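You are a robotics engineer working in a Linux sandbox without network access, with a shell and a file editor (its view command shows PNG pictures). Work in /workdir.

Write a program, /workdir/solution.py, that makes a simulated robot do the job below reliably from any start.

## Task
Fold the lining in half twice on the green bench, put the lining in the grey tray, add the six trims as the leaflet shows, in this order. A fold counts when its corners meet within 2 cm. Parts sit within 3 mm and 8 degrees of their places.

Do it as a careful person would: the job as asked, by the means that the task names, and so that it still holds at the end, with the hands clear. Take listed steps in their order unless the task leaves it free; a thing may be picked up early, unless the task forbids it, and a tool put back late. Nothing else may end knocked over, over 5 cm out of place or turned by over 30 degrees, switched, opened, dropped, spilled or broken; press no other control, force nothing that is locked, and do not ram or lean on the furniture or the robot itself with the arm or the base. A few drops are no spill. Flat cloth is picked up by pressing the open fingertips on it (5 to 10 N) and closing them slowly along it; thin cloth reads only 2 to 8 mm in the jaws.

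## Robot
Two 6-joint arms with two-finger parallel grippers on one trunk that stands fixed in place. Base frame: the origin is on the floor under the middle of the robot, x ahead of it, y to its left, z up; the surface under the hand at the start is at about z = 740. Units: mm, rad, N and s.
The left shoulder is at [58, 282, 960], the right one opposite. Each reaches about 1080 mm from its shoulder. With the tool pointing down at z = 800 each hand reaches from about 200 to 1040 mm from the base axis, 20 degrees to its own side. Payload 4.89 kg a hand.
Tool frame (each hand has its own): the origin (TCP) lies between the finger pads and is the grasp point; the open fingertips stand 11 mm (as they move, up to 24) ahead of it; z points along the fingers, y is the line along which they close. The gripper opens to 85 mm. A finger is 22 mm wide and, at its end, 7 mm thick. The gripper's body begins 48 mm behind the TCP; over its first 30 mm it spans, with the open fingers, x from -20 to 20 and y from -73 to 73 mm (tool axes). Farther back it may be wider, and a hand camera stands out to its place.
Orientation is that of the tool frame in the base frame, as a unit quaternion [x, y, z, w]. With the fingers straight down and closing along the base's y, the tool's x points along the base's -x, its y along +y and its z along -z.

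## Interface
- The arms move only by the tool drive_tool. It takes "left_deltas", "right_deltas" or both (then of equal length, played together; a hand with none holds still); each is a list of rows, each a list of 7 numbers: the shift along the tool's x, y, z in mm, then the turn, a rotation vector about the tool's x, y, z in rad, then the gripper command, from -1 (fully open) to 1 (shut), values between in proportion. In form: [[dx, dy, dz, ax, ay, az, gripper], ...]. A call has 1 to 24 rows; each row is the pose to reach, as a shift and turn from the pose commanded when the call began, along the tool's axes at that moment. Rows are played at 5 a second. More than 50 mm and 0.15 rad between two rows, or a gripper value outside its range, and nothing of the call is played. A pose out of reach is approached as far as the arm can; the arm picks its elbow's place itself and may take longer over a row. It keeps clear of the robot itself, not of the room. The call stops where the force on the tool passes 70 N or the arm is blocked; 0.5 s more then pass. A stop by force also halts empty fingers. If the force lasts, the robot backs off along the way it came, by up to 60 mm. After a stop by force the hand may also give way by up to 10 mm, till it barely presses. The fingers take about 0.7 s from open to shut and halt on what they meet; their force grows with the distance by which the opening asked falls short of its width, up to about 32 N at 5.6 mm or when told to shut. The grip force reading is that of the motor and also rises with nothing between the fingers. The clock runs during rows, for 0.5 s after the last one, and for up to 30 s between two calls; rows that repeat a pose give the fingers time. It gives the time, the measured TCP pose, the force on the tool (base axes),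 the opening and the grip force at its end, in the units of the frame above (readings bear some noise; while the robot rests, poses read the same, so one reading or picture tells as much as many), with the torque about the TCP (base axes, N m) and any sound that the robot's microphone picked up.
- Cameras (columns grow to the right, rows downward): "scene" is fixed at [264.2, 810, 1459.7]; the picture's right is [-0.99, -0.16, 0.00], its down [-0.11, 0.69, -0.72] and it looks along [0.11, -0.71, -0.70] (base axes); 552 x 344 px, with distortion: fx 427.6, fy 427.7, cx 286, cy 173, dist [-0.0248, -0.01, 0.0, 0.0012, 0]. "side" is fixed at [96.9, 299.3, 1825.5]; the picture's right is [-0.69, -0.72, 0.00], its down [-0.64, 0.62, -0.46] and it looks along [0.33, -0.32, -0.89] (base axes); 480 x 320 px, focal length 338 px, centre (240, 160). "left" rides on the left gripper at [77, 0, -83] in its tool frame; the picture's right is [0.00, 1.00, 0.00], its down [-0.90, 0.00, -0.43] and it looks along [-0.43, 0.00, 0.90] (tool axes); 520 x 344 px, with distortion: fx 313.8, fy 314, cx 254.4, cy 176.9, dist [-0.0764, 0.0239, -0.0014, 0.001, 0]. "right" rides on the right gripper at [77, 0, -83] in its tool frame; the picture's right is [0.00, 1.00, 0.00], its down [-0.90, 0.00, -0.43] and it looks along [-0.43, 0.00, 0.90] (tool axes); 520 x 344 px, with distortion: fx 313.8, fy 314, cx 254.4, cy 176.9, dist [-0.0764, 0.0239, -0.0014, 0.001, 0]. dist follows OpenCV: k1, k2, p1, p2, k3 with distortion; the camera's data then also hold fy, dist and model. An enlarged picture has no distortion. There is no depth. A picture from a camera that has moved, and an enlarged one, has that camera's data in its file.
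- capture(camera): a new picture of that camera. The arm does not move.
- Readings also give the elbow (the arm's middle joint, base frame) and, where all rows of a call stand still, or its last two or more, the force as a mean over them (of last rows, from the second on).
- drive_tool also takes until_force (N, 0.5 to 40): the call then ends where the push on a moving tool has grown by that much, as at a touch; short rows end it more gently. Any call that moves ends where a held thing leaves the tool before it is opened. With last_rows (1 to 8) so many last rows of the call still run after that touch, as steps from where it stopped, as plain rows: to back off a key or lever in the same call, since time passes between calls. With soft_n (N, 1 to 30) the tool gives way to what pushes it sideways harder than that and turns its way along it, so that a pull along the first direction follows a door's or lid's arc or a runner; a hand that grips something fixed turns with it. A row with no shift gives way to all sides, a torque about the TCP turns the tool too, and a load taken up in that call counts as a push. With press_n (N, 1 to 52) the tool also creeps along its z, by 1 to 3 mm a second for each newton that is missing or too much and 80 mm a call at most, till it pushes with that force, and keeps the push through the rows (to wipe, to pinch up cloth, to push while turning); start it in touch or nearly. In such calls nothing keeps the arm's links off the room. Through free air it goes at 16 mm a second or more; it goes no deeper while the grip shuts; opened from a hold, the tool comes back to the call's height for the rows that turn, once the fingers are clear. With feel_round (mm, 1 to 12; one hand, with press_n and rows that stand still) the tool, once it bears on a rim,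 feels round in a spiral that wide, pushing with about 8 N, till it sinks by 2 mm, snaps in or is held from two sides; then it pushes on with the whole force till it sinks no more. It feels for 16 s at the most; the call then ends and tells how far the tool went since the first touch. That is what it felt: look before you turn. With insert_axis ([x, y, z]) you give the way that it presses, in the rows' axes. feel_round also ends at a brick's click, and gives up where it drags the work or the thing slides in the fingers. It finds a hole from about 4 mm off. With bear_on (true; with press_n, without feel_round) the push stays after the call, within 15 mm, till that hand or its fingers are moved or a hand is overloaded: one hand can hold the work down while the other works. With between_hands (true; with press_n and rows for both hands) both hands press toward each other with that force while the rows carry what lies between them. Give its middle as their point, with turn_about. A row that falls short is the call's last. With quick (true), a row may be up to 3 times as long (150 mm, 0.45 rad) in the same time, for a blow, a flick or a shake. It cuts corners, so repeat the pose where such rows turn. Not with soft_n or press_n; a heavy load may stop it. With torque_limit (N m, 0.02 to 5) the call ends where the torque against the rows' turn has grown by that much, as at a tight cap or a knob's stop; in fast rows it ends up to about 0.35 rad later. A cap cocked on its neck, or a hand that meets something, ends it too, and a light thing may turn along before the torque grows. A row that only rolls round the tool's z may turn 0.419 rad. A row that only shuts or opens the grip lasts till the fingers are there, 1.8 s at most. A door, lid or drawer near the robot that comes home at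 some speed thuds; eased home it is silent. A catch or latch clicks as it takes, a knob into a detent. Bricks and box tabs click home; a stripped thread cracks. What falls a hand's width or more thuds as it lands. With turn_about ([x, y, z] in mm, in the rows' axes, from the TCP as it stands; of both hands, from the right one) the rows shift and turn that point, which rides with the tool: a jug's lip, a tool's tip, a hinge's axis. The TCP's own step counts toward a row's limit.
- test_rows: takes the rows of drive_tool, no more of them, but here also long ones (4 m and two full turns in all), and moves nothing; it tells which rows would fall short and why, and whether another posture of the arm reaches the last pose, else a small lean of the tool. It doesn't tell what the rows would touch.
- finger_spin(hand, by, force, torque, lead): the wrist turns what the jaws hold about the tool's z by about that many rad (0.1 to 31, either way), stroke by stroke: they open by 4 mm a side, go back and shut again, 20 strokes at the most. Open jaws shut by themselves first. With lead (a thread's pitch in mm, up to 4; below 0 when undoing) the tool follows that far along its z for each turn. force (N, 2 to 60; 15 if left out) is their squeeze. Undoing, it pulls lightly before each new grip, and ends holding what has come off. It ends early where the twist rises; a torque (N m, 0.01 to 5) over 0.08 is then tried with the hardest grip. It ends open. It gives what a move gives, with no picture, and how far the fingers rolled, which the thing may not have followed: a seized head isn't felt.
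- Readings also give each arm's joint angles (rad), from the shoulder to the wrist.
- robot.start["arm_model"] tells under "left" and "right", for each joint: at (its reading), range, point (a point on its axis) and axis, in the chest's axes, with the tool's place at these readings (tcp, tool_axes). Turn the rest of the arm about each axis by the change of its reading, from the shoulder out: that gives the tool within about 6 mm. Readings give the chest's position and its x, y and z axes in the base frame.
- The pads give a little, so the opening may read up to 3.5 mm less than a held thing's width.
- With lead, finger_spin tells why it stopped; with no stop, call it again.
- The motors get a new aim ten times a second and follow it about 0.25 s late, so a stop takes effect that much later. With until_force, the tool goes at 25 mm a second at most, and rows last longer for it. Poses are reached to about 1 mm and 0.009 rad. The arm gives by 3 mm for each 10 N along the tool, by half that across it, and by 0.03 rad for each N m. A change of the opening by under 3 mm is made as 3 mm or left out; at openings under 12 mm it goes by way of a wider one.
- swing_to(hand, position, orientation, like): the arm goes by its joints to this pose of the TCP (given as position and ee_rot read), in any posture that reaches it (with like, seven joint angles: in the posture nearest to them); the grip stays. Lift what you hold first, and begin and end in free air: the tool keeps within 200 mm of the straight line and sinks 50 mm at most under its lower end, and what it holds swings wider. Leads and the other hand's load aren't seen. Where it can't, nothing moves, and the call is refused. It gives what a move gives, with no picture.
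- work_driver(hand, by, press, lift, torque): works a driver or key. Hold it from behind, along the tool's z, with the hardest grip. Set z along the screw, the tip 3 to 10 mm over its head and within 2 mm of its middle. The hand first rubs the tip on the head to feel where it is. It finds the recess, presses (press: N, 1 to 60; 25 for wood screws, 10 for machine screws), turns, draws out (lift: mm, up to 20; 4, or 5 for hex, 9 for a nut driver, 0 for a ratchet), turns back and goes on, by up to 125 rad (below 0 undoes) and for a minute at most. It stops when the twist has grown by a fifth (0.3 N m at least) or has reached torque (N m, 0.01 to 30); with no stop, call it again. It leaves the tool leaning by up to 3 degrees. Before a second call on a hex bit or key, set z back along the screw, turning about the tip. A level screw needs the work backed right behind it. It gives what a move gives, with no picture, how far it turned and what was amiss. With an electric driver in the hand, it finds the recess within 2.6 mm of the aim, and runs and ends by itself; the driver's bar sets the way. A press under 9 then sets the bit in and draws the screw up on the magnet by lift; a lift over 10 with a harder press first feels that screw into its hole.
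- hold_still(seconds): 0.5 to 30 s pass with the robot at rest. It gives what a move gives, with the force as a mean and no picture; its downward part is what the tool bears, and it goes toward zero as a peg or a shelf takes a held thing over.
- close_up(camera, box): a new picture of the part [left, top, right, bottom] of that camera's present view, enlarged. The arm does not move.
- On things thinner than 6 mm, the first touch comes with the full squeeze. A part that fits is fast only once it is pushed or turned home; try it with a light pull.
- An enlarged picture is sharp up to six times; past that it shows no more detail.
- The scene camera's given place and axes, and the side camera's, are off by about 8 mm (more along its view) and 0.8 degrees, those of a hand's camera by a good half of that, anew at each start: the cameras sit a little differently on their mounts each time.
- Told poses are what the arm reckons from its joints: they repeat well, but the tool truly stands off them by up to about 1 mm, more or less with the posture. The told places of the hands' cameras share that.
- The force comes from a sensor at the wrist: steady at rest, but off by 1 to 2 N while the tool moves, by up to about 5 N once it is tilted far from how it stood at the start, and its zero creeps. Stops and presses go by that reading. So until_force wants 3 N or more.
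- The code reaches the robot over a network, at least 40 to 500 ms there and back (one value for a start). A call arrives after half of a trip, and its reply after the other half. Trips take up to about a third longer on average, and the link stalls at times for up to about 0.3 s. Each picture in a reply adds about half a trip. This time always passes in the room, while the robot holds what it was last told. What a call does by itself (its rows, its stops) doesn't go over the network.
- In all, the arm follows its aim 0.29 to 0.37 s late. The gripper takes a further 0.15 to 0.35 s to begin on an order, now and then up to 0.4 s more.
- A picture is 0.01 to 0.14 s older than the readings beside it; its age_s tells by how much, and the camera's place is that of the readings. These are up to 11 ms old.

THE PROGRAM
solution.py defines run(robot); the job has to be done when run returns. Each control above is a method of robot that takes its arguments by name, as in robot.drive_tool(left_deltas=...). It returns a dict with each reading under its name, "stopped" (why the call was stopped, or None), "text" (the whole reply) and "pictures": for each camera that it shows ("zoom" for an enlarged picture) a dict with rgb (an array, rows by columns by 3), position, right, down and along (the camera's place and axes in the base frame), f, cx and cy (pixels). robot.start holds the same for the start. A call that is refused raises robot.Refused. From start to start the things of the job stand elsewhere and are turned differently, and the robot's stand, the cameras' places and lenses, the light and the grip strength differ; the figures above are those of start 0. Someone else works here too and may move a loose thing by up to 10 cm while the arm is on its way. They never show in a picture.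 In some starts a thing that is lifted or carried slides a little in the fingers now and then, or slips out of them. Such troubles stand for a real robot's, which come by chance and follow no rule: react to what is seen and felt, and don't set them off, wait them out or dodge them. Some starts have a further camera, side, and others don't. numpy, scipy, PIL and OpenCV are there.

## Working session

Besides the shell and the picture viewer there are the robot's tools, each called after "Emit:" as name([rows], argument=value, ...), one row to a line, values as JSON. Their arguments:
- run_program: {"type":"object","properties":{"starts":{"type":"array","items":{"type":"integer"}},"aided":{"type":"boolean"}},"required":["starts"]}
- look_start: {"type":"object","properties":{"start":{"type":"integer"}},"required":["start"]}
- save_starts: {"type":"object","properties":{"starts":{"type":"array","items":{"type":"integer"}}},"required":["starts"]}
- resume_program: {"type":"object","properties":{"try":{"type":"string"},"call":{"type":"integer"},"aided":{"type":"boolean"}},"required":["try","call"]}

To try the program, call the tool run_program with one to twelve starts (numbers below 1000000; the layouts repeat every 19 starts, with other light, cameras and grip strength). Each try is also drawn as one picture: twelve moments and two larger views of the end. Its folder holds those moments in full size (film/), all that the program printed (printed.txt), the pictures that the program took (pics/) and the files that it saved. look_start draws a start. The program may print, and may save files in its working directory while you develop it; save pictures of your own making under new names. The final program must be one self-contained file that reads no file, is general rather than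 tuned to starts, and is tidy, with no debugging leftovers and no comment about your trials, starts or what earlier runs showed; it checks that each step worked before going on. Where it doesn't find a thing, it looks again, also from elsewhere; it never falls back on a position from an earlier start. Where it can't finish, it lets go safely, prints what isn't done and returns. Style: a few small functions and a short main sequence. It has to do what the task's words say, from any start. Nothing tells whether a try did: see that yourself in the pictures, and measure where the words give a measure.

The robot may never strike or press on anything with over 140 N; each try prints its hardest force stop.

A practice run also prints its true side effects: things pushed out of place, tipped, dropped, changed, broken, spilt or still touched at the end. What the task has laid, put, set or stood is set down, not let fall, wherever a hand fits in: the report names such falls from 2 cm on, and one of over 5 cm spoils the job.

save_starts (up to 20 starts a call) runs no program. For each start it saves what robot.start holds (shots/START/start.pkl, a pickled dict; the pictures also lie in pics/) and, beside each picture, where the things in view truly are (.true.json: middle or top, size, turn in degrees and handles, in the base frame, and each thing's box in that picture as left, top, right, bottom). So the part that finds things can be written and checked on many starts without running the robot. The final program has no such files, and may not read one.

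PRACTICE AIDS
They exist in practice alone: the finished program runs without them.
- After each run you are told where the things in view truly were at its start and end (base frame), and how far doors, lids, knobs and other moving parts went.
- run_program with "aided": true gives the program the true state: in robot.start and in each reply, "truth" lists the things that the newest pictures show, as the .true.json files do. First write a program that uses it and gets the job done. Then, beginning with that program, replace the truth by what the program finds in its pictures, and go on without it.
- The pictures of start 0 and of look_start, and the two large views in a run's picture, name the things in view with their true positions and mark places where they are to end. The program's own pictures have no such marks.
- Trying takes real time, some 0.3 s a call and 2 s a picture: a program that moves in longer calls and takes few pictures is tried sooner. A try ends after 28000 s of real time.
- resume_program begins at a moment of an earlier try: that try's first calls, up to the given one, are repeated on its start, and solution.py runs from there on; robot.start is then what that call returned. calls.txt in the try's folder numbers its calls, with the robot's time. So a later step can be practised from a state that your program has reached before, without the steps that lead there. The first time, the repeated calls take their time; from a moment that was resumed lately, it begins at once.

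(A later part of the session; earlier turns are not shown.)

Emit:
run_program(starts=[0,2,7,12], aided=true)

```text
start 0: the program crashed; ended at 294 s after 148 calls; force stops 1, the hardest at 70 N; side effects: none; picture: runs/009_start0/film.png
truly, at the start (base frame, mm): lining middle [407.0, -355.0, 753.0], its own corners [[380.0, -401.0, 741.0], [317.0, -346.0, 741.0], [361.0, -203.0, 741.0], [522.0, -417.0, 741.0]], 38% lying open; green bench top [620.0, 125.0, 740.0], turned 90.0 degrees; grey tray top [360.0, 170.0, 746.0], turned -90.0 degrees; small webbing roll middle [540.0, 433.0, 761.0], turned -9.0 degrees; small thread cone middle [466.0, 446.0, 788.0], turned -84.0 degrees; zip tape roll middle [418.0, 368.0, 764.0], turned -84.0 degrees; wound bobbin middle [406.0, 421.0, 755.0], turned 35.0 degrees; wound bobbin middle [357.0, 361.0, 755.0], turned -50.0 degrees; strap buckle middle [247.0, 392.0, 755.0], turned 75.0 degrees; tray leaflet middle [690.0, -10.0, 873.0], turned -90.0 degrees; grey tray middle [420.0, 170.0, 774.0], turned -90.0 degrees; trims board middle [400.0, 401.0, 747.0], turned -84.0 degrees; roll of pouch cloth middle [854.0, -400.0, 782.0], turned -180.0 degrees
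truly, at the end (base frame, mm): lining middle [476.0, -139.0, 743.0], its own corners [[357.0, 31.0, 741.0], [319.0, -263.0, 741.0], [520.0, -292.0, 750.0], [513.0, -48.0, 750.0]], 74% lying open; green bench top [620.0, 125.0, 740.0], turned 90.0 degrees; grey tray top [361.0, 173.0, 746.0], turned -90.0 degrees; small webbing roll middle [540.0, 433.0, 761.0], turned -9.0 degrees; small thread cone middle [466.0, 446.0, 788.0], turned -84.0 degrees; zip tape roll middle [418.0, 368.0, 764.0], turned -84.0 degrees; wound bobbin middle [406.0, 421.0, 755.0], turned 35.0 degrees; wound bobbin middle [357.0, 361.0, 755.0], turned -50.0 degrees; strap buckle middle [247.0, 392.0, 755.0], turned 75.0 degrees; grey tray middle [421.0, 172.0, 774.0], turned -90.0 degrees; tray leaflet middle [690.0, -10.0, 873.0], turned -90.0 degrees; trims board middle [400.0, 401.0, 747.0], turned -84.0 degrees
Traceback (most recent call last):
  File "solution.py", line 565, in run
    spread_lining(rig, bench)
    ~~~~~~~~~~~~~^^^^^^^^^^^^
  File "solution.py", line 495, in spread_lining
    raise Failed('the lining could not be spread')
<run_path>.Failed: the lining could not be spread

start 2: the program crashed; ended at 337 s after 159 calls; force stops 0; side effects: none; picture: runs/009_start2/film.png
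truly, at the start (base frame, mm): lining middle [426.0, -448.0, 758.0], its own corners [[394.0, -480.0, 741.0], [342.0, -437.0, 755.0], [368.0, -394.0, 745.0], [524.0, -515.0, 741.0]], 27% lying open; green bench top [620.0, 125.0, 740.0], turned 90.0 degrees; grey tray top [360.0, 170.0, 746.0], turned -90.0 degrees; small webbing roll middle [582.0, 346.0, 760.0], turned -114.0 degrees; small thread cone middle [529.0, 421.0, 788.0], turned 93.0 degrees; zip tape roll middle [418.0, 372.0, 764.0], turned -18.0 degrees; wound bobbin middle [312.0, 428.0, 755.0], turned -132.0 degrees; wound bobbin middle [407.0, 433.0, 755.0], turned 87.0 degrees; strap buckle middle [295.0, 350.0, 759.0], turned 19.0 degrees; tray leaflet middle [690.0, -10.0, 873.0], turned -90.0 degrees; grey tray middle [420.0, 170.0, 774.0], turned -90.0 degrees; trims board middle [415.0, 390.0, 747.0], turned -90.0 degrees; roll of pouch cloth middle [854.0, -400.0, 782.0], turned -180.0 degrees
truly, at the end (base frame, mm): lining middle [416.0, -6.0, 757.0], its own corners [[432.0, -11.0, 741.0], [341.0, 45.0, 741.0], [531.0, 10.0, 767.0], [404.0, 31.0, 741.0]], 23% lying open; green bench top [620.0, 125.0, 740.0], turned 90.0 degrees; grey tray top [360.0, 171.0, 746.0], turned -90.0 degrees; small webbing roll middle [582.0, 346.0, 760.0], turned -114.0 degrees; small thread cone middle [529.0, 421.0, 788.0], turned 93.0 degrees; zip tape roll middle [418.0, 372.0, 764.0], turned -18.0 degrees; wound bobbin middle [312.0, 428.0, 755.0], turned -132.0 degrees; wound bobbin middle [407.0, 433.0, 755.0], turned 87.0 degrees; strap buckle middle [295.0, 350.0, 759.0], turned 19.0 degrees; tray leaflet middle [690.0, 19.0, 873.0], turned -92.0 degrees; grey tray middle [420.0, 171.0,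 774.0], turned -90.0 degrees; roll of pouch cloth middle [854.0, -400.0, 782.0], turned -180.0 degrees; trims board middle [415.0, 390.0, 747.0], turned -90.0 degrees
Traceback (most recent call last):
  File "solution.py", line 565, in run
    spread_lining(rig, bench)
    ~~~~~~~~~~~~~^^^^^^^^^^^^
  File "solution.py", line 495, in spread_lining
    raise Failed('the lining could not be spread')
<run_path>.Failed: the lining could not be spread

start 7: the program crashed; ended at 265 s after 143 calls; force stops 0; side effects: none; picture: runs/009_start7/film.png
truly, at the start (base frame, mm): lining middle [359.0, -552.0, 758.0], its own corners [[320.0, -564.0, 741.0], [282.0, -499.0, 750.0], [344.0, -476.0, 791.0], [409.0, -661.0, 741.0]], 29% lying open; green bench top [620.0, 25.0, 740.0], turned 90.0 degrees; grey tray top [360.0, 70.0, 746.0], turned -90.0 degrees; small webbing roll middle [563.0, 351.0, 761.0], turned -111.0 degrees; small thread cone middle [469.0, 332.0, 788.0], turned -87.0 degrees; zip tape roll middle [418.0, 257.0, 764.0], turned -87.0 degrees; wound bobbin middle [400.0, 317.0, 755.0], turned -38.0 degrees; wound bobbin middle [350.0, 264.0, 755.0], turned -87.0 degrees; strap buckle middle [271.0, 353.0, 755.0], turned 64.0 degrees; grey tray middle [420.0, 70.0, 774.0], turned -90.0 degrees; trims board middle [401.0, 291.0, 747.0], turned -87.0 degrees; tray leaflet middle [690.0, -110.0, 873.0], turned -90.0 degrees; roll of pouch cloth middle [854.0, -500.0, 782.0], turned -180.0 degrees
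truly, at the end (base frame, mm): lining middle [524.0, -333.0, 748.0], its own corners [[598.0, -528.0, 741.0], [346.0, -367.0, 741.0], [460.0, -163.0, 747.0], [592.0, -290.0, 743.0]], 62% lying open; green bench top [620.0, 25.0, 740.0], turned 90.0 degrees; grey tray top [360.0, 70.0, 746.0], turned -90.0 degrees; small webbing roll middle [563.0, 351.0, 761.0], turned -111.0 degrees; small thread cone middle [469.0, 332.0, 788.0], turned -87.0 degrees; zip tape roll middle [418.0, 257.0, 764.0], turned -87.0 degrees; wound bobbin middle [400.0, 317.0, 755.0], turned -38.0 degrees; wound bobbin middle [350.0, 264.0, 755.0], turned -87.0 degrees; strap buckle middle [271.0, 353.0, 755.0], turned 64.0 degrees; tray leaflet middle [690.0, -110.0, 873.0], turned -90.0 degrees; grey tray middle [420.0, 70.0, 774.0], turned -90.0 degrees; trims board middle [401.0, 291.0, 747.0], turned -87.0 degrees
Traceback (most recent call last):
  File "solution.py", line 565, in run
    spread_lining(rig, bench)
    ~~~~~~~~~~~~~^^^^^^^^^^^^
  File "solution.py", line 495, in spread_lining
    raise Failed('the lining could not be spread')
<run_path>.Failed: the lining could not be spread

start 12: the program crashed; ended at 338 s after 145 calls; force stops 0; side effects: none; picture: runs/009_start12/film.png
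truly, at the start (base frame, mm): lining middle [437.0, -505.0, 757.0], its own corners [[404.0, -528.0, 741.0], [350.0, -473.0, 741.0], [394.0, -463.0, 773.0], [513.0, -596.0, 741.0]], 28% lying open; green bench top [670.0, 75.0, 740.0], turned 90.0 degrees; grey tray top [410.0, 120.0, 746.0], turned -90.0 degrees; small webbing roll middle [490.0, 392.0, 761.0], turned 176.0 degrees; small thread cone middle [588.0, 473.0, 759.0], turned -164.0 degrees; zip tape roll middle [501.0, 302.0, 764.0], turned 120.0 degrees; wound bobbin middle [412.0, 380.0, 755.0], turned -90.0 degrees; wound bobbin middle [409.0, 332.0, 755.0], turned 83.0 degrees; strap buckle middle [327.0, 366.0, 759.0], turned 7.0 degrees; tray leaflet middle [740.0, -60.0, 873.0], turned -90.0 degrees; trims board middle [465.0, 340.0, 747.0], turned -90.0 degrees; grey tray middle [470.0, 120.0, 774.0], turned -90.0 degrees
truly, at the end (base frame, mm): lining middle [581.0, -352.0, 745.0], its own corners [[434.0, -505.0, 741.0], [433.0, -209.0, 742.0], [628.0, -225.0, 741.0], [744.0, -490.0, 741.0]], 84% lying open; green bench top [670.0, 75.0, 740.0], turned 90.0 degrees; grey tray top [410.0, 120.0, 746.0], turned -90.0 degrees; small webbing roll middle [490.0, 392.0, 761.0], turned 176.0 degrees; small thread cone middle [588.0, 473.0, 759.0], turned -164.0 degrees; zip tape roll middle [501.0, 302.0, 764.0], turned 120.0 degrees; wound bobbin middle [412.0, 380.0, 755.0], turned -90.0 degrees; wound bobbin middle [409.0, 332.0, 755.0], turned 83.0 degrees; strap buckle middle [327.0, 366.0, 759.0], turned 7.0 degrees; tray leaflet middle [740.0, -60.0, 873.0], turned -90.0 degrees; grey tray middle [470.0, 120.0, 774.0], turned -90.0 degrees
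Traceback (most recent call last):
  File "solution.py", line 565, in run
    spread_lining(rig, bench)
    ~~~~~~~~~~~~~^^^^^^^^^^^^
  File "solution.py", line 495, in spread_lining
    raise Failed('the lining could not be spread')
<run_path>.Failed: the lining could not be spread
```

```bash
cd /workdir; ls; ls runs; cat dev/p1_core.py
```

```text
__pycache__
dev
pics
runs
shots
solution.py
start0
tmp
002_start0
003_start0
004_start0
004_start2
004_start4
004_start7
005_start0
005_start2
005_start4
005_start7
006_start12
006_start15
006_start17
006_start2
006_start4
006_start6
006_start8
007_start1
007_start3
007_start6
008_start6
009_start0
009_start12
009_start2
009_start7
"""Spreads the lining, folds it twice, lays it in the tray and adds the six trims.

Lengths are in mm, in the base frame. Everything is found with the two hand cameras.
"""
import cv2
import numpy as np
from scipy import ndimage
from scipy.optimize import least_squares
from scipy.spatial.transform import Rotation

HANDS = ('left', 'right')
SHOULDER = {'left': np.array([60., 420.]), 'right': np.array([60., -420.])}
REACH = 880.            # from a shoulder's axis, with the tool pointing down
BENCH = 740.
TRAVEL = 1080.          # tool height that clears everything on the bench
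OPEN = 85.
CAMERA_AT = np.array([77., 0., -83.])
CAMERA_AXIS = np.array([-0.4305, 0., 0.9026])
CAMERA_TILT = 25.5


class Failed(Exception):
    """A step could not be done."""


# ---------------------------------------------------------------- geometry

def unit(v):
    return np.asarray(v, float) / np.linalg.norm(v)


def at(xy, z):
    return np.array([xy[0], xy[1], z], float)


def heading(v):
    return np.degrees(np.arctan2(v[1], v[0]))


def bearing(degrees):
    return np.array([np.cos(np.radians(degrees)), np.sin(np.radians(degrees))])


def half_turn(degrees, around=0.):
    """The angle, give or take half turns, that lies nearest to `around`."""
    return (degrees - around + 90) % 180 - 90 + around


def tool(yaw=0., lean=0.):
    """Tool axes: fingers down, leaning away from the camera's side by `lean`, turned by `yaw`."""
    return Rotation.from_euler('yz', [180 - lean, yaw], degrees=True).as_matrix()


# ---------------------------------------------------------------- cameras

class View:
    """A picture with its camera; `fix` corrects the camera's place on its mount."""

    def __init__(self, picture, fix=np.zeros(6)):
        told = np.array([picture['right'], picture['down'], picture['along']]).T
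        self.picture, self.rgb = picture, picture['rgb']
        self.place = picture['position'] + told @ fix[:3]
        self.axes = told @ Rotation.from_rotvec(fix[3:]).as_matrix()
        self.lens = np.array([[picture['f'], 0, picture['cx']],
                              [0, picture.get('fy', picture['f']), picture['cy']], [0, 0, 1]])
        self.dist = np.array(picture.get('dist', np.zeros(5)), float)

    def rays(self, pixels):
        flat = cv2.undistortPoints(np.reshape(pixels, (-1, 1, 2)).astype(float), self.lens, self.dist)[:, 0]
        rays = np.c_[flat, np.ones(len(flat))] @ self.axes.T
        return rays / np.linalg.norm(rays, axis=1, keepdims=True)

    def points(self, pixels, z):
        rays = self.rays(pixels)
        return self.place + rays * (z - self.place[2]) / rays[:, 2:]

    def pixels(self, points):
        seen = (np.asarray(points, float) - self.place) @ self.axes
        depth = np.maximum(seen[..., 2], 1.)
        x, y = seen[..., 0] / depth, seen[..., 1] / depth
        k1, k2, p1, p2, k3 = self.dist
        r2 = np.minimum(x * x + y * y, 2.)
        gain = 1 + r2 * (k1 + r2 * (k2 + r2 * k3))
        bent = np.stack([x * gain + 2 * p1 * x * y + p2 * (r2 + 2 * x * x),
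                         y * gain + 2 * p2 * x * y + p1 * (r2 + 2 * y * y)], -1)
        return bent * np.diag(self.lens)[:2] + self.lens[:2, 2]

    def plan(self, origin, size, z, cell=1.):
        """The picture laid on the level z: rows run along x and columns along y from `origin`."""
        x, y = np.meshgrid(*(o + np.arange(0, s, cell) for o, s in zip(origin, size)), indexing='ij')
        uv = self.pixels(np.stack([x, y, np.full_like(x, z)], -1)).astype(np.float32)
        return cv2.remap(self.rgb, uv[..., 0], uv[..., 1], cv2.INTER_CUBIC)


def feature_tracks(pictures):
    """Rows of (track, picture, column, row) for the features that three pictures or more share."""
    beside_fingers = np.full(pictures[0]['rgb'].shape[:2], 255, np.uint8)
    beside_fingers[215:, :165] = beside_fingers[215:, 345:] = 0
    sift = cv2.SIFT_create(contrastThreshold=0.02, enable_precise_upscale=True)
    found = [sift.detectAndCompute(cv2.cvtColor(p['rgb'], cv2.COLOR_RGB2GRAY), beside_fingers) for p in pictures]
    tracks = {}
    for i, (spots, marks) in enumerate(found):
        for j, (other_spots, other_marks) in enumerate(found):
            if i != j and min(len(spots), len(other_spots)) > 2:
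                for best, second in cv2.BFMatcher().knnMatch(marks, other_marks, 2):
                    if best.distance < 0.75 * second.distance:
                        track = tracks.setdefault((i, best.queryIdx), [(i, *spots[best.queryIdx].pt)])
                        track.append((j, *other_spots[best.trainIdx].pt))
    return np.array([(n, *sight) for n, track in enumerate(tracks.values()) if len(track) > 2 for sight in track])


def mount_error(pictures):
    """The shift and turn of a hand camera that make the rays to shared features meet."""
    scale = np.array([5, 5, 5, .01, .01, .01])

    def misses(x, sights):
        track = sights[:, 0].astype(int)
        rays, places = np.zeros((2, len(sights), 3))
        for j in np.unique(sights[:, 1]).astype(int):
            view, mine = View(pictures[j], x * scale), sights[:, 1] == j
            rays[mine], places[mine] = view.rays(sights[mine, 2:]), view.place
        across = np.eye(3) - rays[:, :, None] * rays[:, None]
        a, b = np.zeros((track.max() + 1, 3, 3)) + 1e-9 * np.eye(3), np.zeros((track.max() + 1, 3, 1))
        np.add.at(a, track, across)
        np.add.at(b, track, across @ places[:, :, None])
        towards = np.linalg.solve(a, b)[track, :, 0] - places
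        return pictures[0]['f'] * np.cross(rays, towards / np.linalg.norm(towards, axis=1, keepdims=True))

    sights, x = feature_tracks(pictures), np.zeros(6)
    for gate in (12, 3, 1.2):
        if len(sights) < 100:
            return None
        kept = sights[~np.isin(sights[:, 0], sights[np.linalg.norm(misses(x, sights), axis=1) > gate, 0])]
        if len(kept) < 100:
            return None
        x = least_squares(lambda v: np.r_[misses(v, kept).ravel(), v], x, loss='soft_l1', f_scale=gate / 4).x
    return x * scale


# ---------------------------------------------------------------- motion

class Rig:
    """The robot, moved by poses in the base frame."""

    def __init__(self, robot):
        self.robot, self.state = robot, robot.start
        self.opening = {hand: OPEN for hand in HANDS}
        self.fix = {hand: np.zeros(6) for hand in HANDS}

    def place(self, hand):
        return np.array(self.state[hand + '_position'], float)

    def axes(self, hand):
        return Rotation.from_quat(self.state[hand + '_ee_rot']).as_matrix()

    def gap(self, hand):
        return self.state[hand + '_finger_gap']

    def force(self, hand):
        return np.array(self.state[hand + '_wrist_force'], float)

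    def drive(self, rows, **options):
        """Plays rows of (shift, turn, opening in mm) for each hand; tells why it stopped, if it did."""
        deltas = {hand + '_deltas': [[*map(float, row[:6]), float(np.clip(1 - 2 * row[6] / OPEN, -1, 1))] for row in r]
                  for hand, r in rows.items()}
        self.state = self.robot.drive_tool(**deltas, **options)
        self.opening.update({hand: r[-1][6] for hand, r in rows.items()})
        return self.state['stopped']

    def follow(self, paths, step=48., **options):
        """Moves each hand through its list of (place, axes), in time with the other."""
        poses = {hand: [(self.place(hand), self.axes(hand))] for hand in paths}
        for goals in zip(*paths.values()):
            legs = {}
            for hand, (place, axes) in zip(paths, goals):
                start, turned = poses[hand][-1]
                turn = np.zeros(3) if axes is None else Rotation.from_matrix(turned.T @ axes).as_rotvec()
                legs[hand] = start, turned, place - start, turn
            count = int(max(max(np.linalg.norm(shift) / step, np.linalg.norm(turn) / 0.14)
                            for _, _, shift, turn in legs.values())) + 1
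            for hand, (start, turned, shift, turn) in legs.items():
                poses[hand] += [(start + shift * k, turned @ Rotation.from_rotvec(turn * k).as_matrix())
                                for k in np.arange(1, count + 1) / count]
        for first in range(0, len(poses[hand]) - 1, 24):
            rows = {}
            for hand, track in poses.items():
                origin, frame = track[first]
                rows[hand] = [[*frame.T @ (place - origin), *Rotation.from_matrix(frame.T @ axes).as_rotvec(),
                               self.opening[hand]] for place, axes in track[first + 1:first + 25]]
            if self.drive(rows, **options):
                break
        return self.state['stopped']

    def go(self, hand, place, axes=None, **options):
        return self.follow({hand: [(place, axes)]}, **options)

    def grip(self, hands, *openings, **options):
        return self.drive({hand: [[0] * 6 + [opening] for opening in openings] for hand in hands}, **options)

    def wait(self, seconds=0.5):
        self.state = self.robot.hold_still(seconds=seconds)

    def look(self, hand, box=None):
        if box is None:
            return View(self.robot.capture(camera=hand)['pictures'][hand], self.fix[hand])
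        return View(self.robot.close_up(camera=hand, box=box)['pictures']['zoom'], self.fix[hand])

    def look_at(self, hand, target, distance, yaw=0., slant=0.):
        """A picture of `target` from that far; the camera's axis is `slant` off the vertical."""
        axes = tool(yaw, slant - CAMERA_TILT)
        self.opening[hand] = OPEN
        self.go(hand, target - axes @ (CAMERA_AXIS * distance + CAMERA_AT), axes)
        self.wait()
        return self.look(hand)
```

```bash
cd /workdir; cat dev/p2_clothsee.py dev/p3_spread.py dev/dbg.py dev/e6.py dev/mk
```

```text
# ---------------------------------------------------------------- seeing the lining

SIDE = 300.             # of the square lining
MAP_ORIGIN, MAP_SIZE = np.array([100., -950.]), np.array([800., 1400.])


def hsv(rgb, blur=1.):
    return np.moveaxis(cv2.cvtColor(cv2.GaussianBlur(rgb, (0, 0), blur), cv2.COLOR_RGB2HSV).astype(float), -1, 0)


def largest(mask):
    labels, count = ndimage.label(mask)
    return labels == 1 + np.argmax(np.bincount(labels.ravel())[1:]) if count else mask


def is_lining(rgb):
    hue, saturation, value = hsv(rgb)
    return (hue > 17) & (hue < 36) & (saturation > 140) & (value > 35)


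def warmth(rgb):
    return (rgb[..., 0] - rgb[..., 2]) / (rgb[..., 0] + rgb[..., 2] + 5)


def is_bench(rgb):
    hue, saturation, value = hsv(rgb)
    return (hue > 45) & (hue < 100) & (saturation > 35) & (value > 15)


class Lining:
    """The lining's outline and corners, from a picture taken above it."""

    def __init__(self, view, z=BENCH + 2):
        self.view, self.plan = view, view.plan(MAP_ORIGIN, MAP_SIZE, z)
        core = largest(ndimage.binary_opening(is_lining(self.plan), iterations=2))
        self.area, self.whole = 0., False
        if core.sum() < 4000:
            return
        soft = cv2.GaussianBlur(self.plan.astype(np.float32), (0, 0), 1.)
        near = ndimage.distance_transform_edt(~core)
        rim = 0.4 * np.median(soft[core], 0) + 0.6 * np.median(soft[(near > 5) & (near < 12)], 0)
        self.mask = ndimage.binary_fill_holes(largest((warmth(soft) > warmth(rim)) & (near < 15)))
        outline = max(cv2.findContours(self.mask.astype(np.uint8), cv2.RETR_EXTERNAL, cv2.CHAIN_APPROX_NONE)[0], key=len)
        outline = ndimage.gaussian_filter1d(outline[:, 0, ::-1] + MAP_ORIGIN, 1.5, axis=0, mode='wrap')
        run = np.r_[0, np.cumsum(np.linalg.norm(np.diff(outline, axis=0), axis=1))]
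        self.outline = np.stack([np.interp(np.arange(run[-1]), run, c) for c in outline.T], -1)
        self.area = float(self.mask.sum())
        self.centre = np.array(ndimage.center_of_mass(self.mask)) + MAP_ORIGIN
        self.shade = np.log(soft[..., :2].sum(-1) + 1)
        self.whole = np.mean(self.plan[(near > 4) & (near < 8)].max(1) == 0) < 0.002

    def corners(self):
        """The outline's tips, the likeliest true corner first."""
        ahead, behind = (np.roll(self.outline, k, 0) - self.outline for k in (-16, 16))
        angle = np.degrees(np.arctan2(ahead[:, 0] * behind[:, 1] - ahead[:, 1] * behind[:, 0],
                                      np.sum(ahead * behind, 1))) % 360
        tips = np.flatnonzero((angle == ndimage.minimum_filter1d(angle, 31, mode='wrap')) & (angle < 140))
        return sorted((Corner(self, i) for i in tips), key=lambda corner: corner.doubt)


class Corner:
    """A tip of the outline: its place, its two edges, and how unlike a flat corner it is."""

    def __init__(self, lining, index):
        outline, self.index = lining.outline, index
        arms = [outline[(index + way * np.arange(5, 45)) % len(outline)] for way in (1, -1)]
        self.edges = [unit(arm[15:25].mean(0) - arm[:10].mean(0)) for arm in arms]
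        self.place = outline[index]
        self.angle = np.degrees(np.arccos(np.clip(self.edges[0] @ self.edges[1], -1, 1)))
        normals = [np.array([-edge[1], edge[0]]) for edge in self.edges]
        self.bend = max(np.abs((arm - arm[:25].mean(0)) @ n).max() for arm, n in zip(arms, normals))
        self.blunt = max(abs((self.place - arm[:25].mean(0)) @ n) for arm, n in zip(arms, normals))
        u, v = np.meshgrid(np.arange(6, 40, 2.), np.arange(6, 40, 2.))
        inside = self.place + u.reshape(-1, 1) * self.edges[0] + v.reshape(-1, 1) * self.edges[1]
        self.uneven = np.std(ndimage.map_coordinates(lining.shade, (inside - MAP_ORIGIN).T, order=1, mode='nearest'))
        self.doubt = np.linalg.norm([(self.angle - 88) / 15, self.bend / 5, self.blunt / 3, self.uneven / 0.04])


# ---------------------------------------------------------------- the survey

PARK = {'left': np.array([450., 380., TRAVEL]), 'right': np.array([450., -420., TRAVEL])}
SURVEY = [([480, -60, BENCH], 540, 0, 0), ([630, -40, 800], 450, 0, 10), ([600, 40, 800], 420, 60, 30),
          ([630, -40, 800], 380, 0, 45), ([600, -100, 800], 420, -60, 30), ([520, 80, 780], 430, 0, 25)]


def park(rig, *hands):
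    """Straight up, then out of the way."""
    rig.follow({hand: [(at(rig.place(hand), max(rig.place(hand)[2], TRAVEL)), None), (PARK[hand], tool())]
                for hand in hands})


class Bench:
    """Where the bench is bare (or under the lining), and the site on it for folding."""

    def __init__(self, views):
        plans = [view.plan(MAP_ORIGIN, MAP_SIZE, BENCH, 4.) for view in views]
        bare = np.any([ndimage.binary_opening(is_bench(plan) | is_lining(plan)) for plan in plans], 0)
        bare = ndimage.binary_fill_holes(largest(ndimage.binary_closing(bare, iterations=2)))
        self.clearance = 4 * ndimage.distance_transform_edt(bare)
        for depth in range(360, 300, -8):
            fits = np.argwhere(ndimage.minimum_filter(bare, (depth // 4, 100), mode='constant')) * 4 + MAP_ORIGIN
            fits = fits[(fits[:, 1] > -450) & (fits[:, 1] < 0)]
            if len(fits):
                self.site = fits[fits[:, 1] > fits[:, 1].max() - 10].mean(0)
                return
        raise Failed('there is no room on the bench to spread the lining')

    def room(self, xy):
        return ndimage.map_coordinates(self.clearance, (np.reshape(xy, (-1, 2)) - MAP_ORIGIN).T / 4, order=1)


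def survey(rig):
    """Finds how each hand's camera really sits, from its pictures of the leaflet and the tray."""
    park(rig, *HANDS)
    views = []
    for hand in HANDS:
        pictures = []
        for shift in (0, -80, 80):
            pictures += [rig.look_at(hand, np.add(target, [0, shift, 0]), *how).picture for target, *how in SURVEY]
            fix = mount_error(pictures)
            if fix is not None:
                break
        else:
            raise Failed(f'the {hand} camera could not be calibrated')
        rig.fix[hand] = fix
        views += [View(picture, fix) for picture in pictures]
        if hand == 'right':
            views += [rig.look_at(hand, at([x, -500], BENCH), 540) for x in (620, 470)]
        else:
            park(rig, hand)
    return Bench(views)


# ---------------------------------------------------------------- handling cloth

PINCH = 55.             # opening of the fingers as they are pressed on the cloth
SHUT_ON_BENCH = BENCH + 25


def lean_out(hand, place, yaw):
    """Tool axes that keep the wrist off the robot where the place is near the hand's shoulder."""
    out = np.asarray(place[:2]) - SHOULDER[hand]
    short = np.interp(place[2], [850, 1090], [295, 180]) - np.linalg.norm(out)
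    tilt = np.arcsin(np.clip(short / 242, 0, 0.6))
    return Rotation.from_rotvec(tilt * unit([-out[1], out[0], 0])).as_matrix() @ tool(yaw)


def reaches(hand, xy):
    return 285 < np.linalg.norm(xy - SHOULDER[hand]) < REACH


def find_lining(rig, guess):
    """Looks from above until the whole lining is in the middle of the picture."""
    for hand in HANDS:
        if rig.place(hand)[2] < TRAVEL - 5:
            rig.go(hand, at(rig.place(hand), TRAVEL))
    if rig.place('left')[1] < 250:
        park(rig, 'left')
    elsewhere = [np.array(xy, float) for xy in ([450, -450], [450, -100], [600, -600], [450, 150])]
    for _ in range(8):
        lining = Lining(rig.look_at('right', at(guess + [70, 0], BENCH), 520))
        if lining.area and lining.whole and np.linalg.norm(lining.centre - guess) < 60:
            return lining
        if not lining.area and not elsewhere:
            break
        guess = lining.centre if lining.area else elsewhere.pop(0)
    raise Failed('the lining was not found')


def pinch(rig, grasps, opening=PINCH):
    """Presses the open fingertips on the cloth and closes them; grasps are (xy, axes) by hand."""
    rig.opening.update({hand: opening for hand in grasps})
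    rig.follow({hand: [(at(xy, 900), axes), (at(xy, BENCH + 28), axes)] for hand, (xy, axes) in grasps.items()})
    rig.grip(grasps, *[opening] * 5, press_n=7)
    rig.grip(grasps, *np.linspace(opening, 0, 10), 0, 0, 0, press_n=7)
    rig.grip(grasps, 0, 0)
    return all(rig.gap(hand) > 0.8 for hand in grasps)


def let_go(rig, hands, opening=50.):
    rig.grip(hands, *np.linspace(5, opening, 6), opening, opening)
    rig.follow({hand: [(rig.place(hand) + [0, 0, 80], None)] for hand in hands}, step=25)


def corner_grasp(corner, towards, inset=-4.):
    """One finger just off the corner, the other on the edge that runs best `towards`."""
    along, other = sorted(corner.edges, key=lambda edge: -edge @ towards)
    inward = unit(other - (other @ along) * along)
    return corner.place + along * (PINCH / 2 + inset) + inward * 13, tool(half_turn(heading(along) - 90))


def drag(rig, corner, goal, inset):
    """The right hand draws a corner along the bench."""
    xy, axes = corner_grasp(corner, np.array([0., 1.]) * np.sign(sum(corner.edges)[1]), inset)
    if pinch(rig, {'right': (xy, axes)}):
        end = xy + goal - corner.place
        rig.follow({'right': [(at(xy, BENCH + 45), None), (at(end, BENCH + 45), None), (at(end, BENCH + 28), None)]},
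                   step=25)
    let_go(rig, ['right'])


def outward_goal(bench, corner):
    """A place to draw a corner to: away from the heap, as far as there is room."""
    away = heading(-sum(corner.edges))
    best, best_worth = corner.place, 0
    for turn in range(-80, 81, 10):
        for length in range(60, 210, 20):
            way = corner.place + np.outer(np.arange(40, length + 1, 20), bearing(away + turn))
            if bench.room(way).min() < 60 or not reaches('right', way[-1]):
                break
            worth = length * np.cos(np.radians(turn) * 0.7)
            if worth > best_worth and bench.room(way[-1])[0] > 85:
                best, best_worth = way[-1], worth
    return best


def neighbours(lining, corners):
    """Pairs (cost, left, right) of corners that seem to be the ends of one edge, the best first."""
    pairs = []
    for a in corners:
        for b in corners:
            across = a.place - b.place
            run = abs(a.index - b.index)
            run = min(run, len(lining.outline) - run)
            if across[1] > 0 and 215 < np.linalg.norm(across) < SIDE + 35 and run < SIDE + 75:
                cost = a.doubt + b.doubt + abs(np.linalg.norm(across) - SIDE) / 40 + abs(heading(across) - 90) / 60
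                pairs.append((cost, a, b))
    return sorted(pairs, key=lambda pair: pair[0])


def lay_out(rig, bench, left, right, inset):
    """Takes two corners, lets the lining hang taut between them and lays it on the site."""
    across = unit(left.place - right.place)
    grasps = {'left': corner_grasp(left, -across, inset), 'right': corner_grasp(right, across, inset)}
    rig.follow({hand: [(at(xy, TRAVEL), axes)] for hand, (xy, axes) in grasps.items()})
    if not pinch(rig, grasps):
        return let_go(rig, HANDS)
    width = min(np.linalg.norm(grasps['left'][0] - grasps['right'][0]), SIDE - 80)
    start, high = bench.site - [SIDE / 2 - 20, 0], BENCH + SIDE + 50
    sides = {'left': np.array([0., 1.]), 'right': np.array([0., -1.])}
    rig.follow({hand: [(at(grasps[hand][0], 900), None), (at(start + [60, 0] + sides[hand] * width / 2, high), tool())]
                for hand in HANDS}, step=30)
    rig.follow({hand: [(at(start + [60, 0] + sides[hand] * (SIDE / 2 + 10), high), None)] for hand in HANDS},
               step=5, until_force=3)
    width = rig.place('left')[1] - rig.place('right')[1] - 10
    end = bench.site + [SIDE / 2 - 18, 0]
    way = [(start - [20, 0], high), (start, high - 45), (end - [50, 0], BENCH + 60), (end, BENCH + 30)]
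    for part in (way[:1], way[1:]):
        rig.wait(1.5)
        rig.follow({hand: [(at(xy + sides[hand] * width / 2, z), None) for xy, z in part] for hand in HANDS}, step=20)
    let_go(rig, HANDS)


def is_flat(lining):
    (_, _), size, _ = cv2.minAreaRect(lining.outline.astype(np.float32))
    return min(size) > 0.96 * SIDE and lining.area > 0.955 * size[0] * size[1] and \
        sum(corner.doubt < 2.5 for corner in lining.corners()) == 4


def spread_lining(rig, bench):
    """Draws out corners and lays the lining down by two of them until it lies flat on the site."""
    guess = np.array([400., -500.])
    for attempt in range(7):
        lining = find_lining(rig, guess)
        guess, inset = lining.centre, (-4., 2., -8.)[attempt % 3]
        if is_flat(lining) and np.linalg.norm(lining.centre - bench.site) < 35:
            return lining
        corners = [c for c in lining.corners() if bench.room(c.place)[0] > 15]
        pairs = [pair for pair in neighbours(lining, corners) if pair[0] < 7 and reaches('right', pair[2].place)]
        if pairs and reaches('left', pairs[0][1].place) and abs(heading(pairs[0][1].place - pairs[0][2].place) - 90) < 55:
            lay_out(rig, bench, *pairs[0][1:], inset)
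            guess = bench.site
        elif pairs and reaches('right', pairs[0][1].place):
            drag(rig, pairs[0][1], bench.site + [80, 110], inset)
            guess = bench.site - [0, 30]
        else:
            corner = next(c for c in corners if reaches('right', c.place))
            drag(rig, corner, outward_goal(bench, corner), inset)
    raise Failed('the lining could not be spread')


import pickle, time, functools, os
np.set_printoptions(precision=1, suppress=True, linewidth=200)
_log = open('log.txt', 'a'); _t0 = time.time(); _n = [0]; _calls = [0]; _rig = [None]
def log(*a): print(*a, file=_log, flush=True)
def truth(name, state=None):
    return [t for t in (state or _last[0]).get('truth') or [] if t['name'] == name]
_last = [{}]
def st(rig, hands=HANDS):
    return ' '.join(f"{h[0]}{rig.place(h)} F{rig.force(h)} g{rig.gap(h)}/{rig.state[h + '_grip_force']}" for h in hands)
class _Robot:
    def __init__(s, r): s._r = r; s.start = r.start; s.Refused = r.Refused
    def __getattr__(s, k):
        def f(**kw):
            _calls[0] += 1
            r = getattr(s._r, k)(**kw)
            if r.get('truth'): _last[0] = r
            if k in ('capture', 'close_up'):
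                _n[0] += 1
                cam = kw['camera']
                pickle.dump({'r': r, 'fix': _rig[0].fix.get(cam) if _rig[0] else None, 'hand': cam}, open(f's{_n[0]:03d}_{cam[0]}.pkl', 'wb'))
                cv2.imwrite(f's{_n[0]:03d}_{cam[0]}.png', next(iter(r['pictures'].values()))['rgb'][:, :, ::-1])
            elif k != 'test_rows':
                extra = [l for l in r['text'].split('\n') if not any(w in l for w in ('_position', '_ee_rot', '_force', '_torque', '_gap', 'joint', 'elbow', 'chest', 'clock'))]
                if r.get('stopped') or extra: log(f"    !call {_calls[0]} {k} {[(a, b) for a, b in kw.items() if 'deltas' not in a]} stopped={r.get('stopped')} {extra}")
            return r
        return f
_init = Rig.__init__
def _rinit(s, robot):
    _init(s, _Robot(robot)); _rig[0] = s
Rig.__init__ = _rinit
def _short(a):
    if isinstance(a, (Rig, Bench)): return ''
    if isinstance(a, Corner): return f'C{a.place} d{a.doubt:.1f}'
    if isinstance(a, Lining):
        t = truth('lining')
        return f"L area {a.area / 9e4:.2f} c{a.centre} {[_short(c) for c in a.corners()[:4]]}" + (f" TRUE {[[int(x) for x in c] for c in t[0]['own_corners']]} open {t[0]['lies_open']}" if t else '')
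    if isinstance(a, dict): return str({k: _short(v) for k, v in a.items()})
    if isinstance(a, (tuple, list)): return '(' + ' '.join(_short(v) for v in a) + ')'
    if isinstance(a, np.ndarray) and a.size > 6: return ''
    if isinstance(a, float): return f'{a:.1f}'
    if hasattr(a, '__dict__'): return type(a).__name__ + str({k: _short(v) for k, v in a.__dict__.items() if isinstance(v, (float, int, str, np.ndarray)) and np.size(v) < 7})
    return str(a)
def trace(*names, state=()):
    for name in names + tuple(state):
        def wrap(f, name=name):
            def g(*a, **k):
                c = _calls[0]
                try: r = f(*a, **k)
                except Failed as e: log(f'{name} FAILED {e}'); raise
                rig = _rig[0]
                log(f"[{c}-{_calls[0]} s{_n[0]} t{rig.state['clock']:.0f} r{time.time() - _t0:.0f}] {name} {' '.join(_short(x) for x in a)} {_short(k) if k else ''} -> {_short(r) if r is not None else ''}", st(rig) if name in state else '')
                return r
            return g
        if name in globals(): globals()[name] = wrap(globals()[name])
def keep(rig, bench, **more):
    pickle.dump(dict(fix=rig.fix, bench=bench.__dict__, **more), open('keep.pkl', 'wb'))
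def restore(rig, run):
    import glob
    k = pickle.load(open(glob.glob(f'/workdir/runs/{run}/keep.pkl')[0], 'rb'))
    rig.fix = k['fix']; b = Bench.__new__(Bench); b.__dict__.update(k['bench'])
    for h in HANDS: rig.opening[h] = 0. if rig.state[h + '_grip_force'] > 8 else rig.gap(h)
    return b
trace('find_lining', 'drag', 'lay_out', 'survey', state=('pinch', 'let_go'))
def run(robot):
    rig = Rig(robot)
    bench = survey(rig); keep(rig, bench)
    log(bench.site, {h: rig.fix[h] * [1, 1, 1, 57, 57, 57] for h in HANDS})
    spread_lining(rig, bench)
#!/bin/bash
cd /workdir; cat dev/p[0-9]_*.py dev/dbg.py dev/$1.py > solution.py; python3 -m py_compile solution.py; date
```

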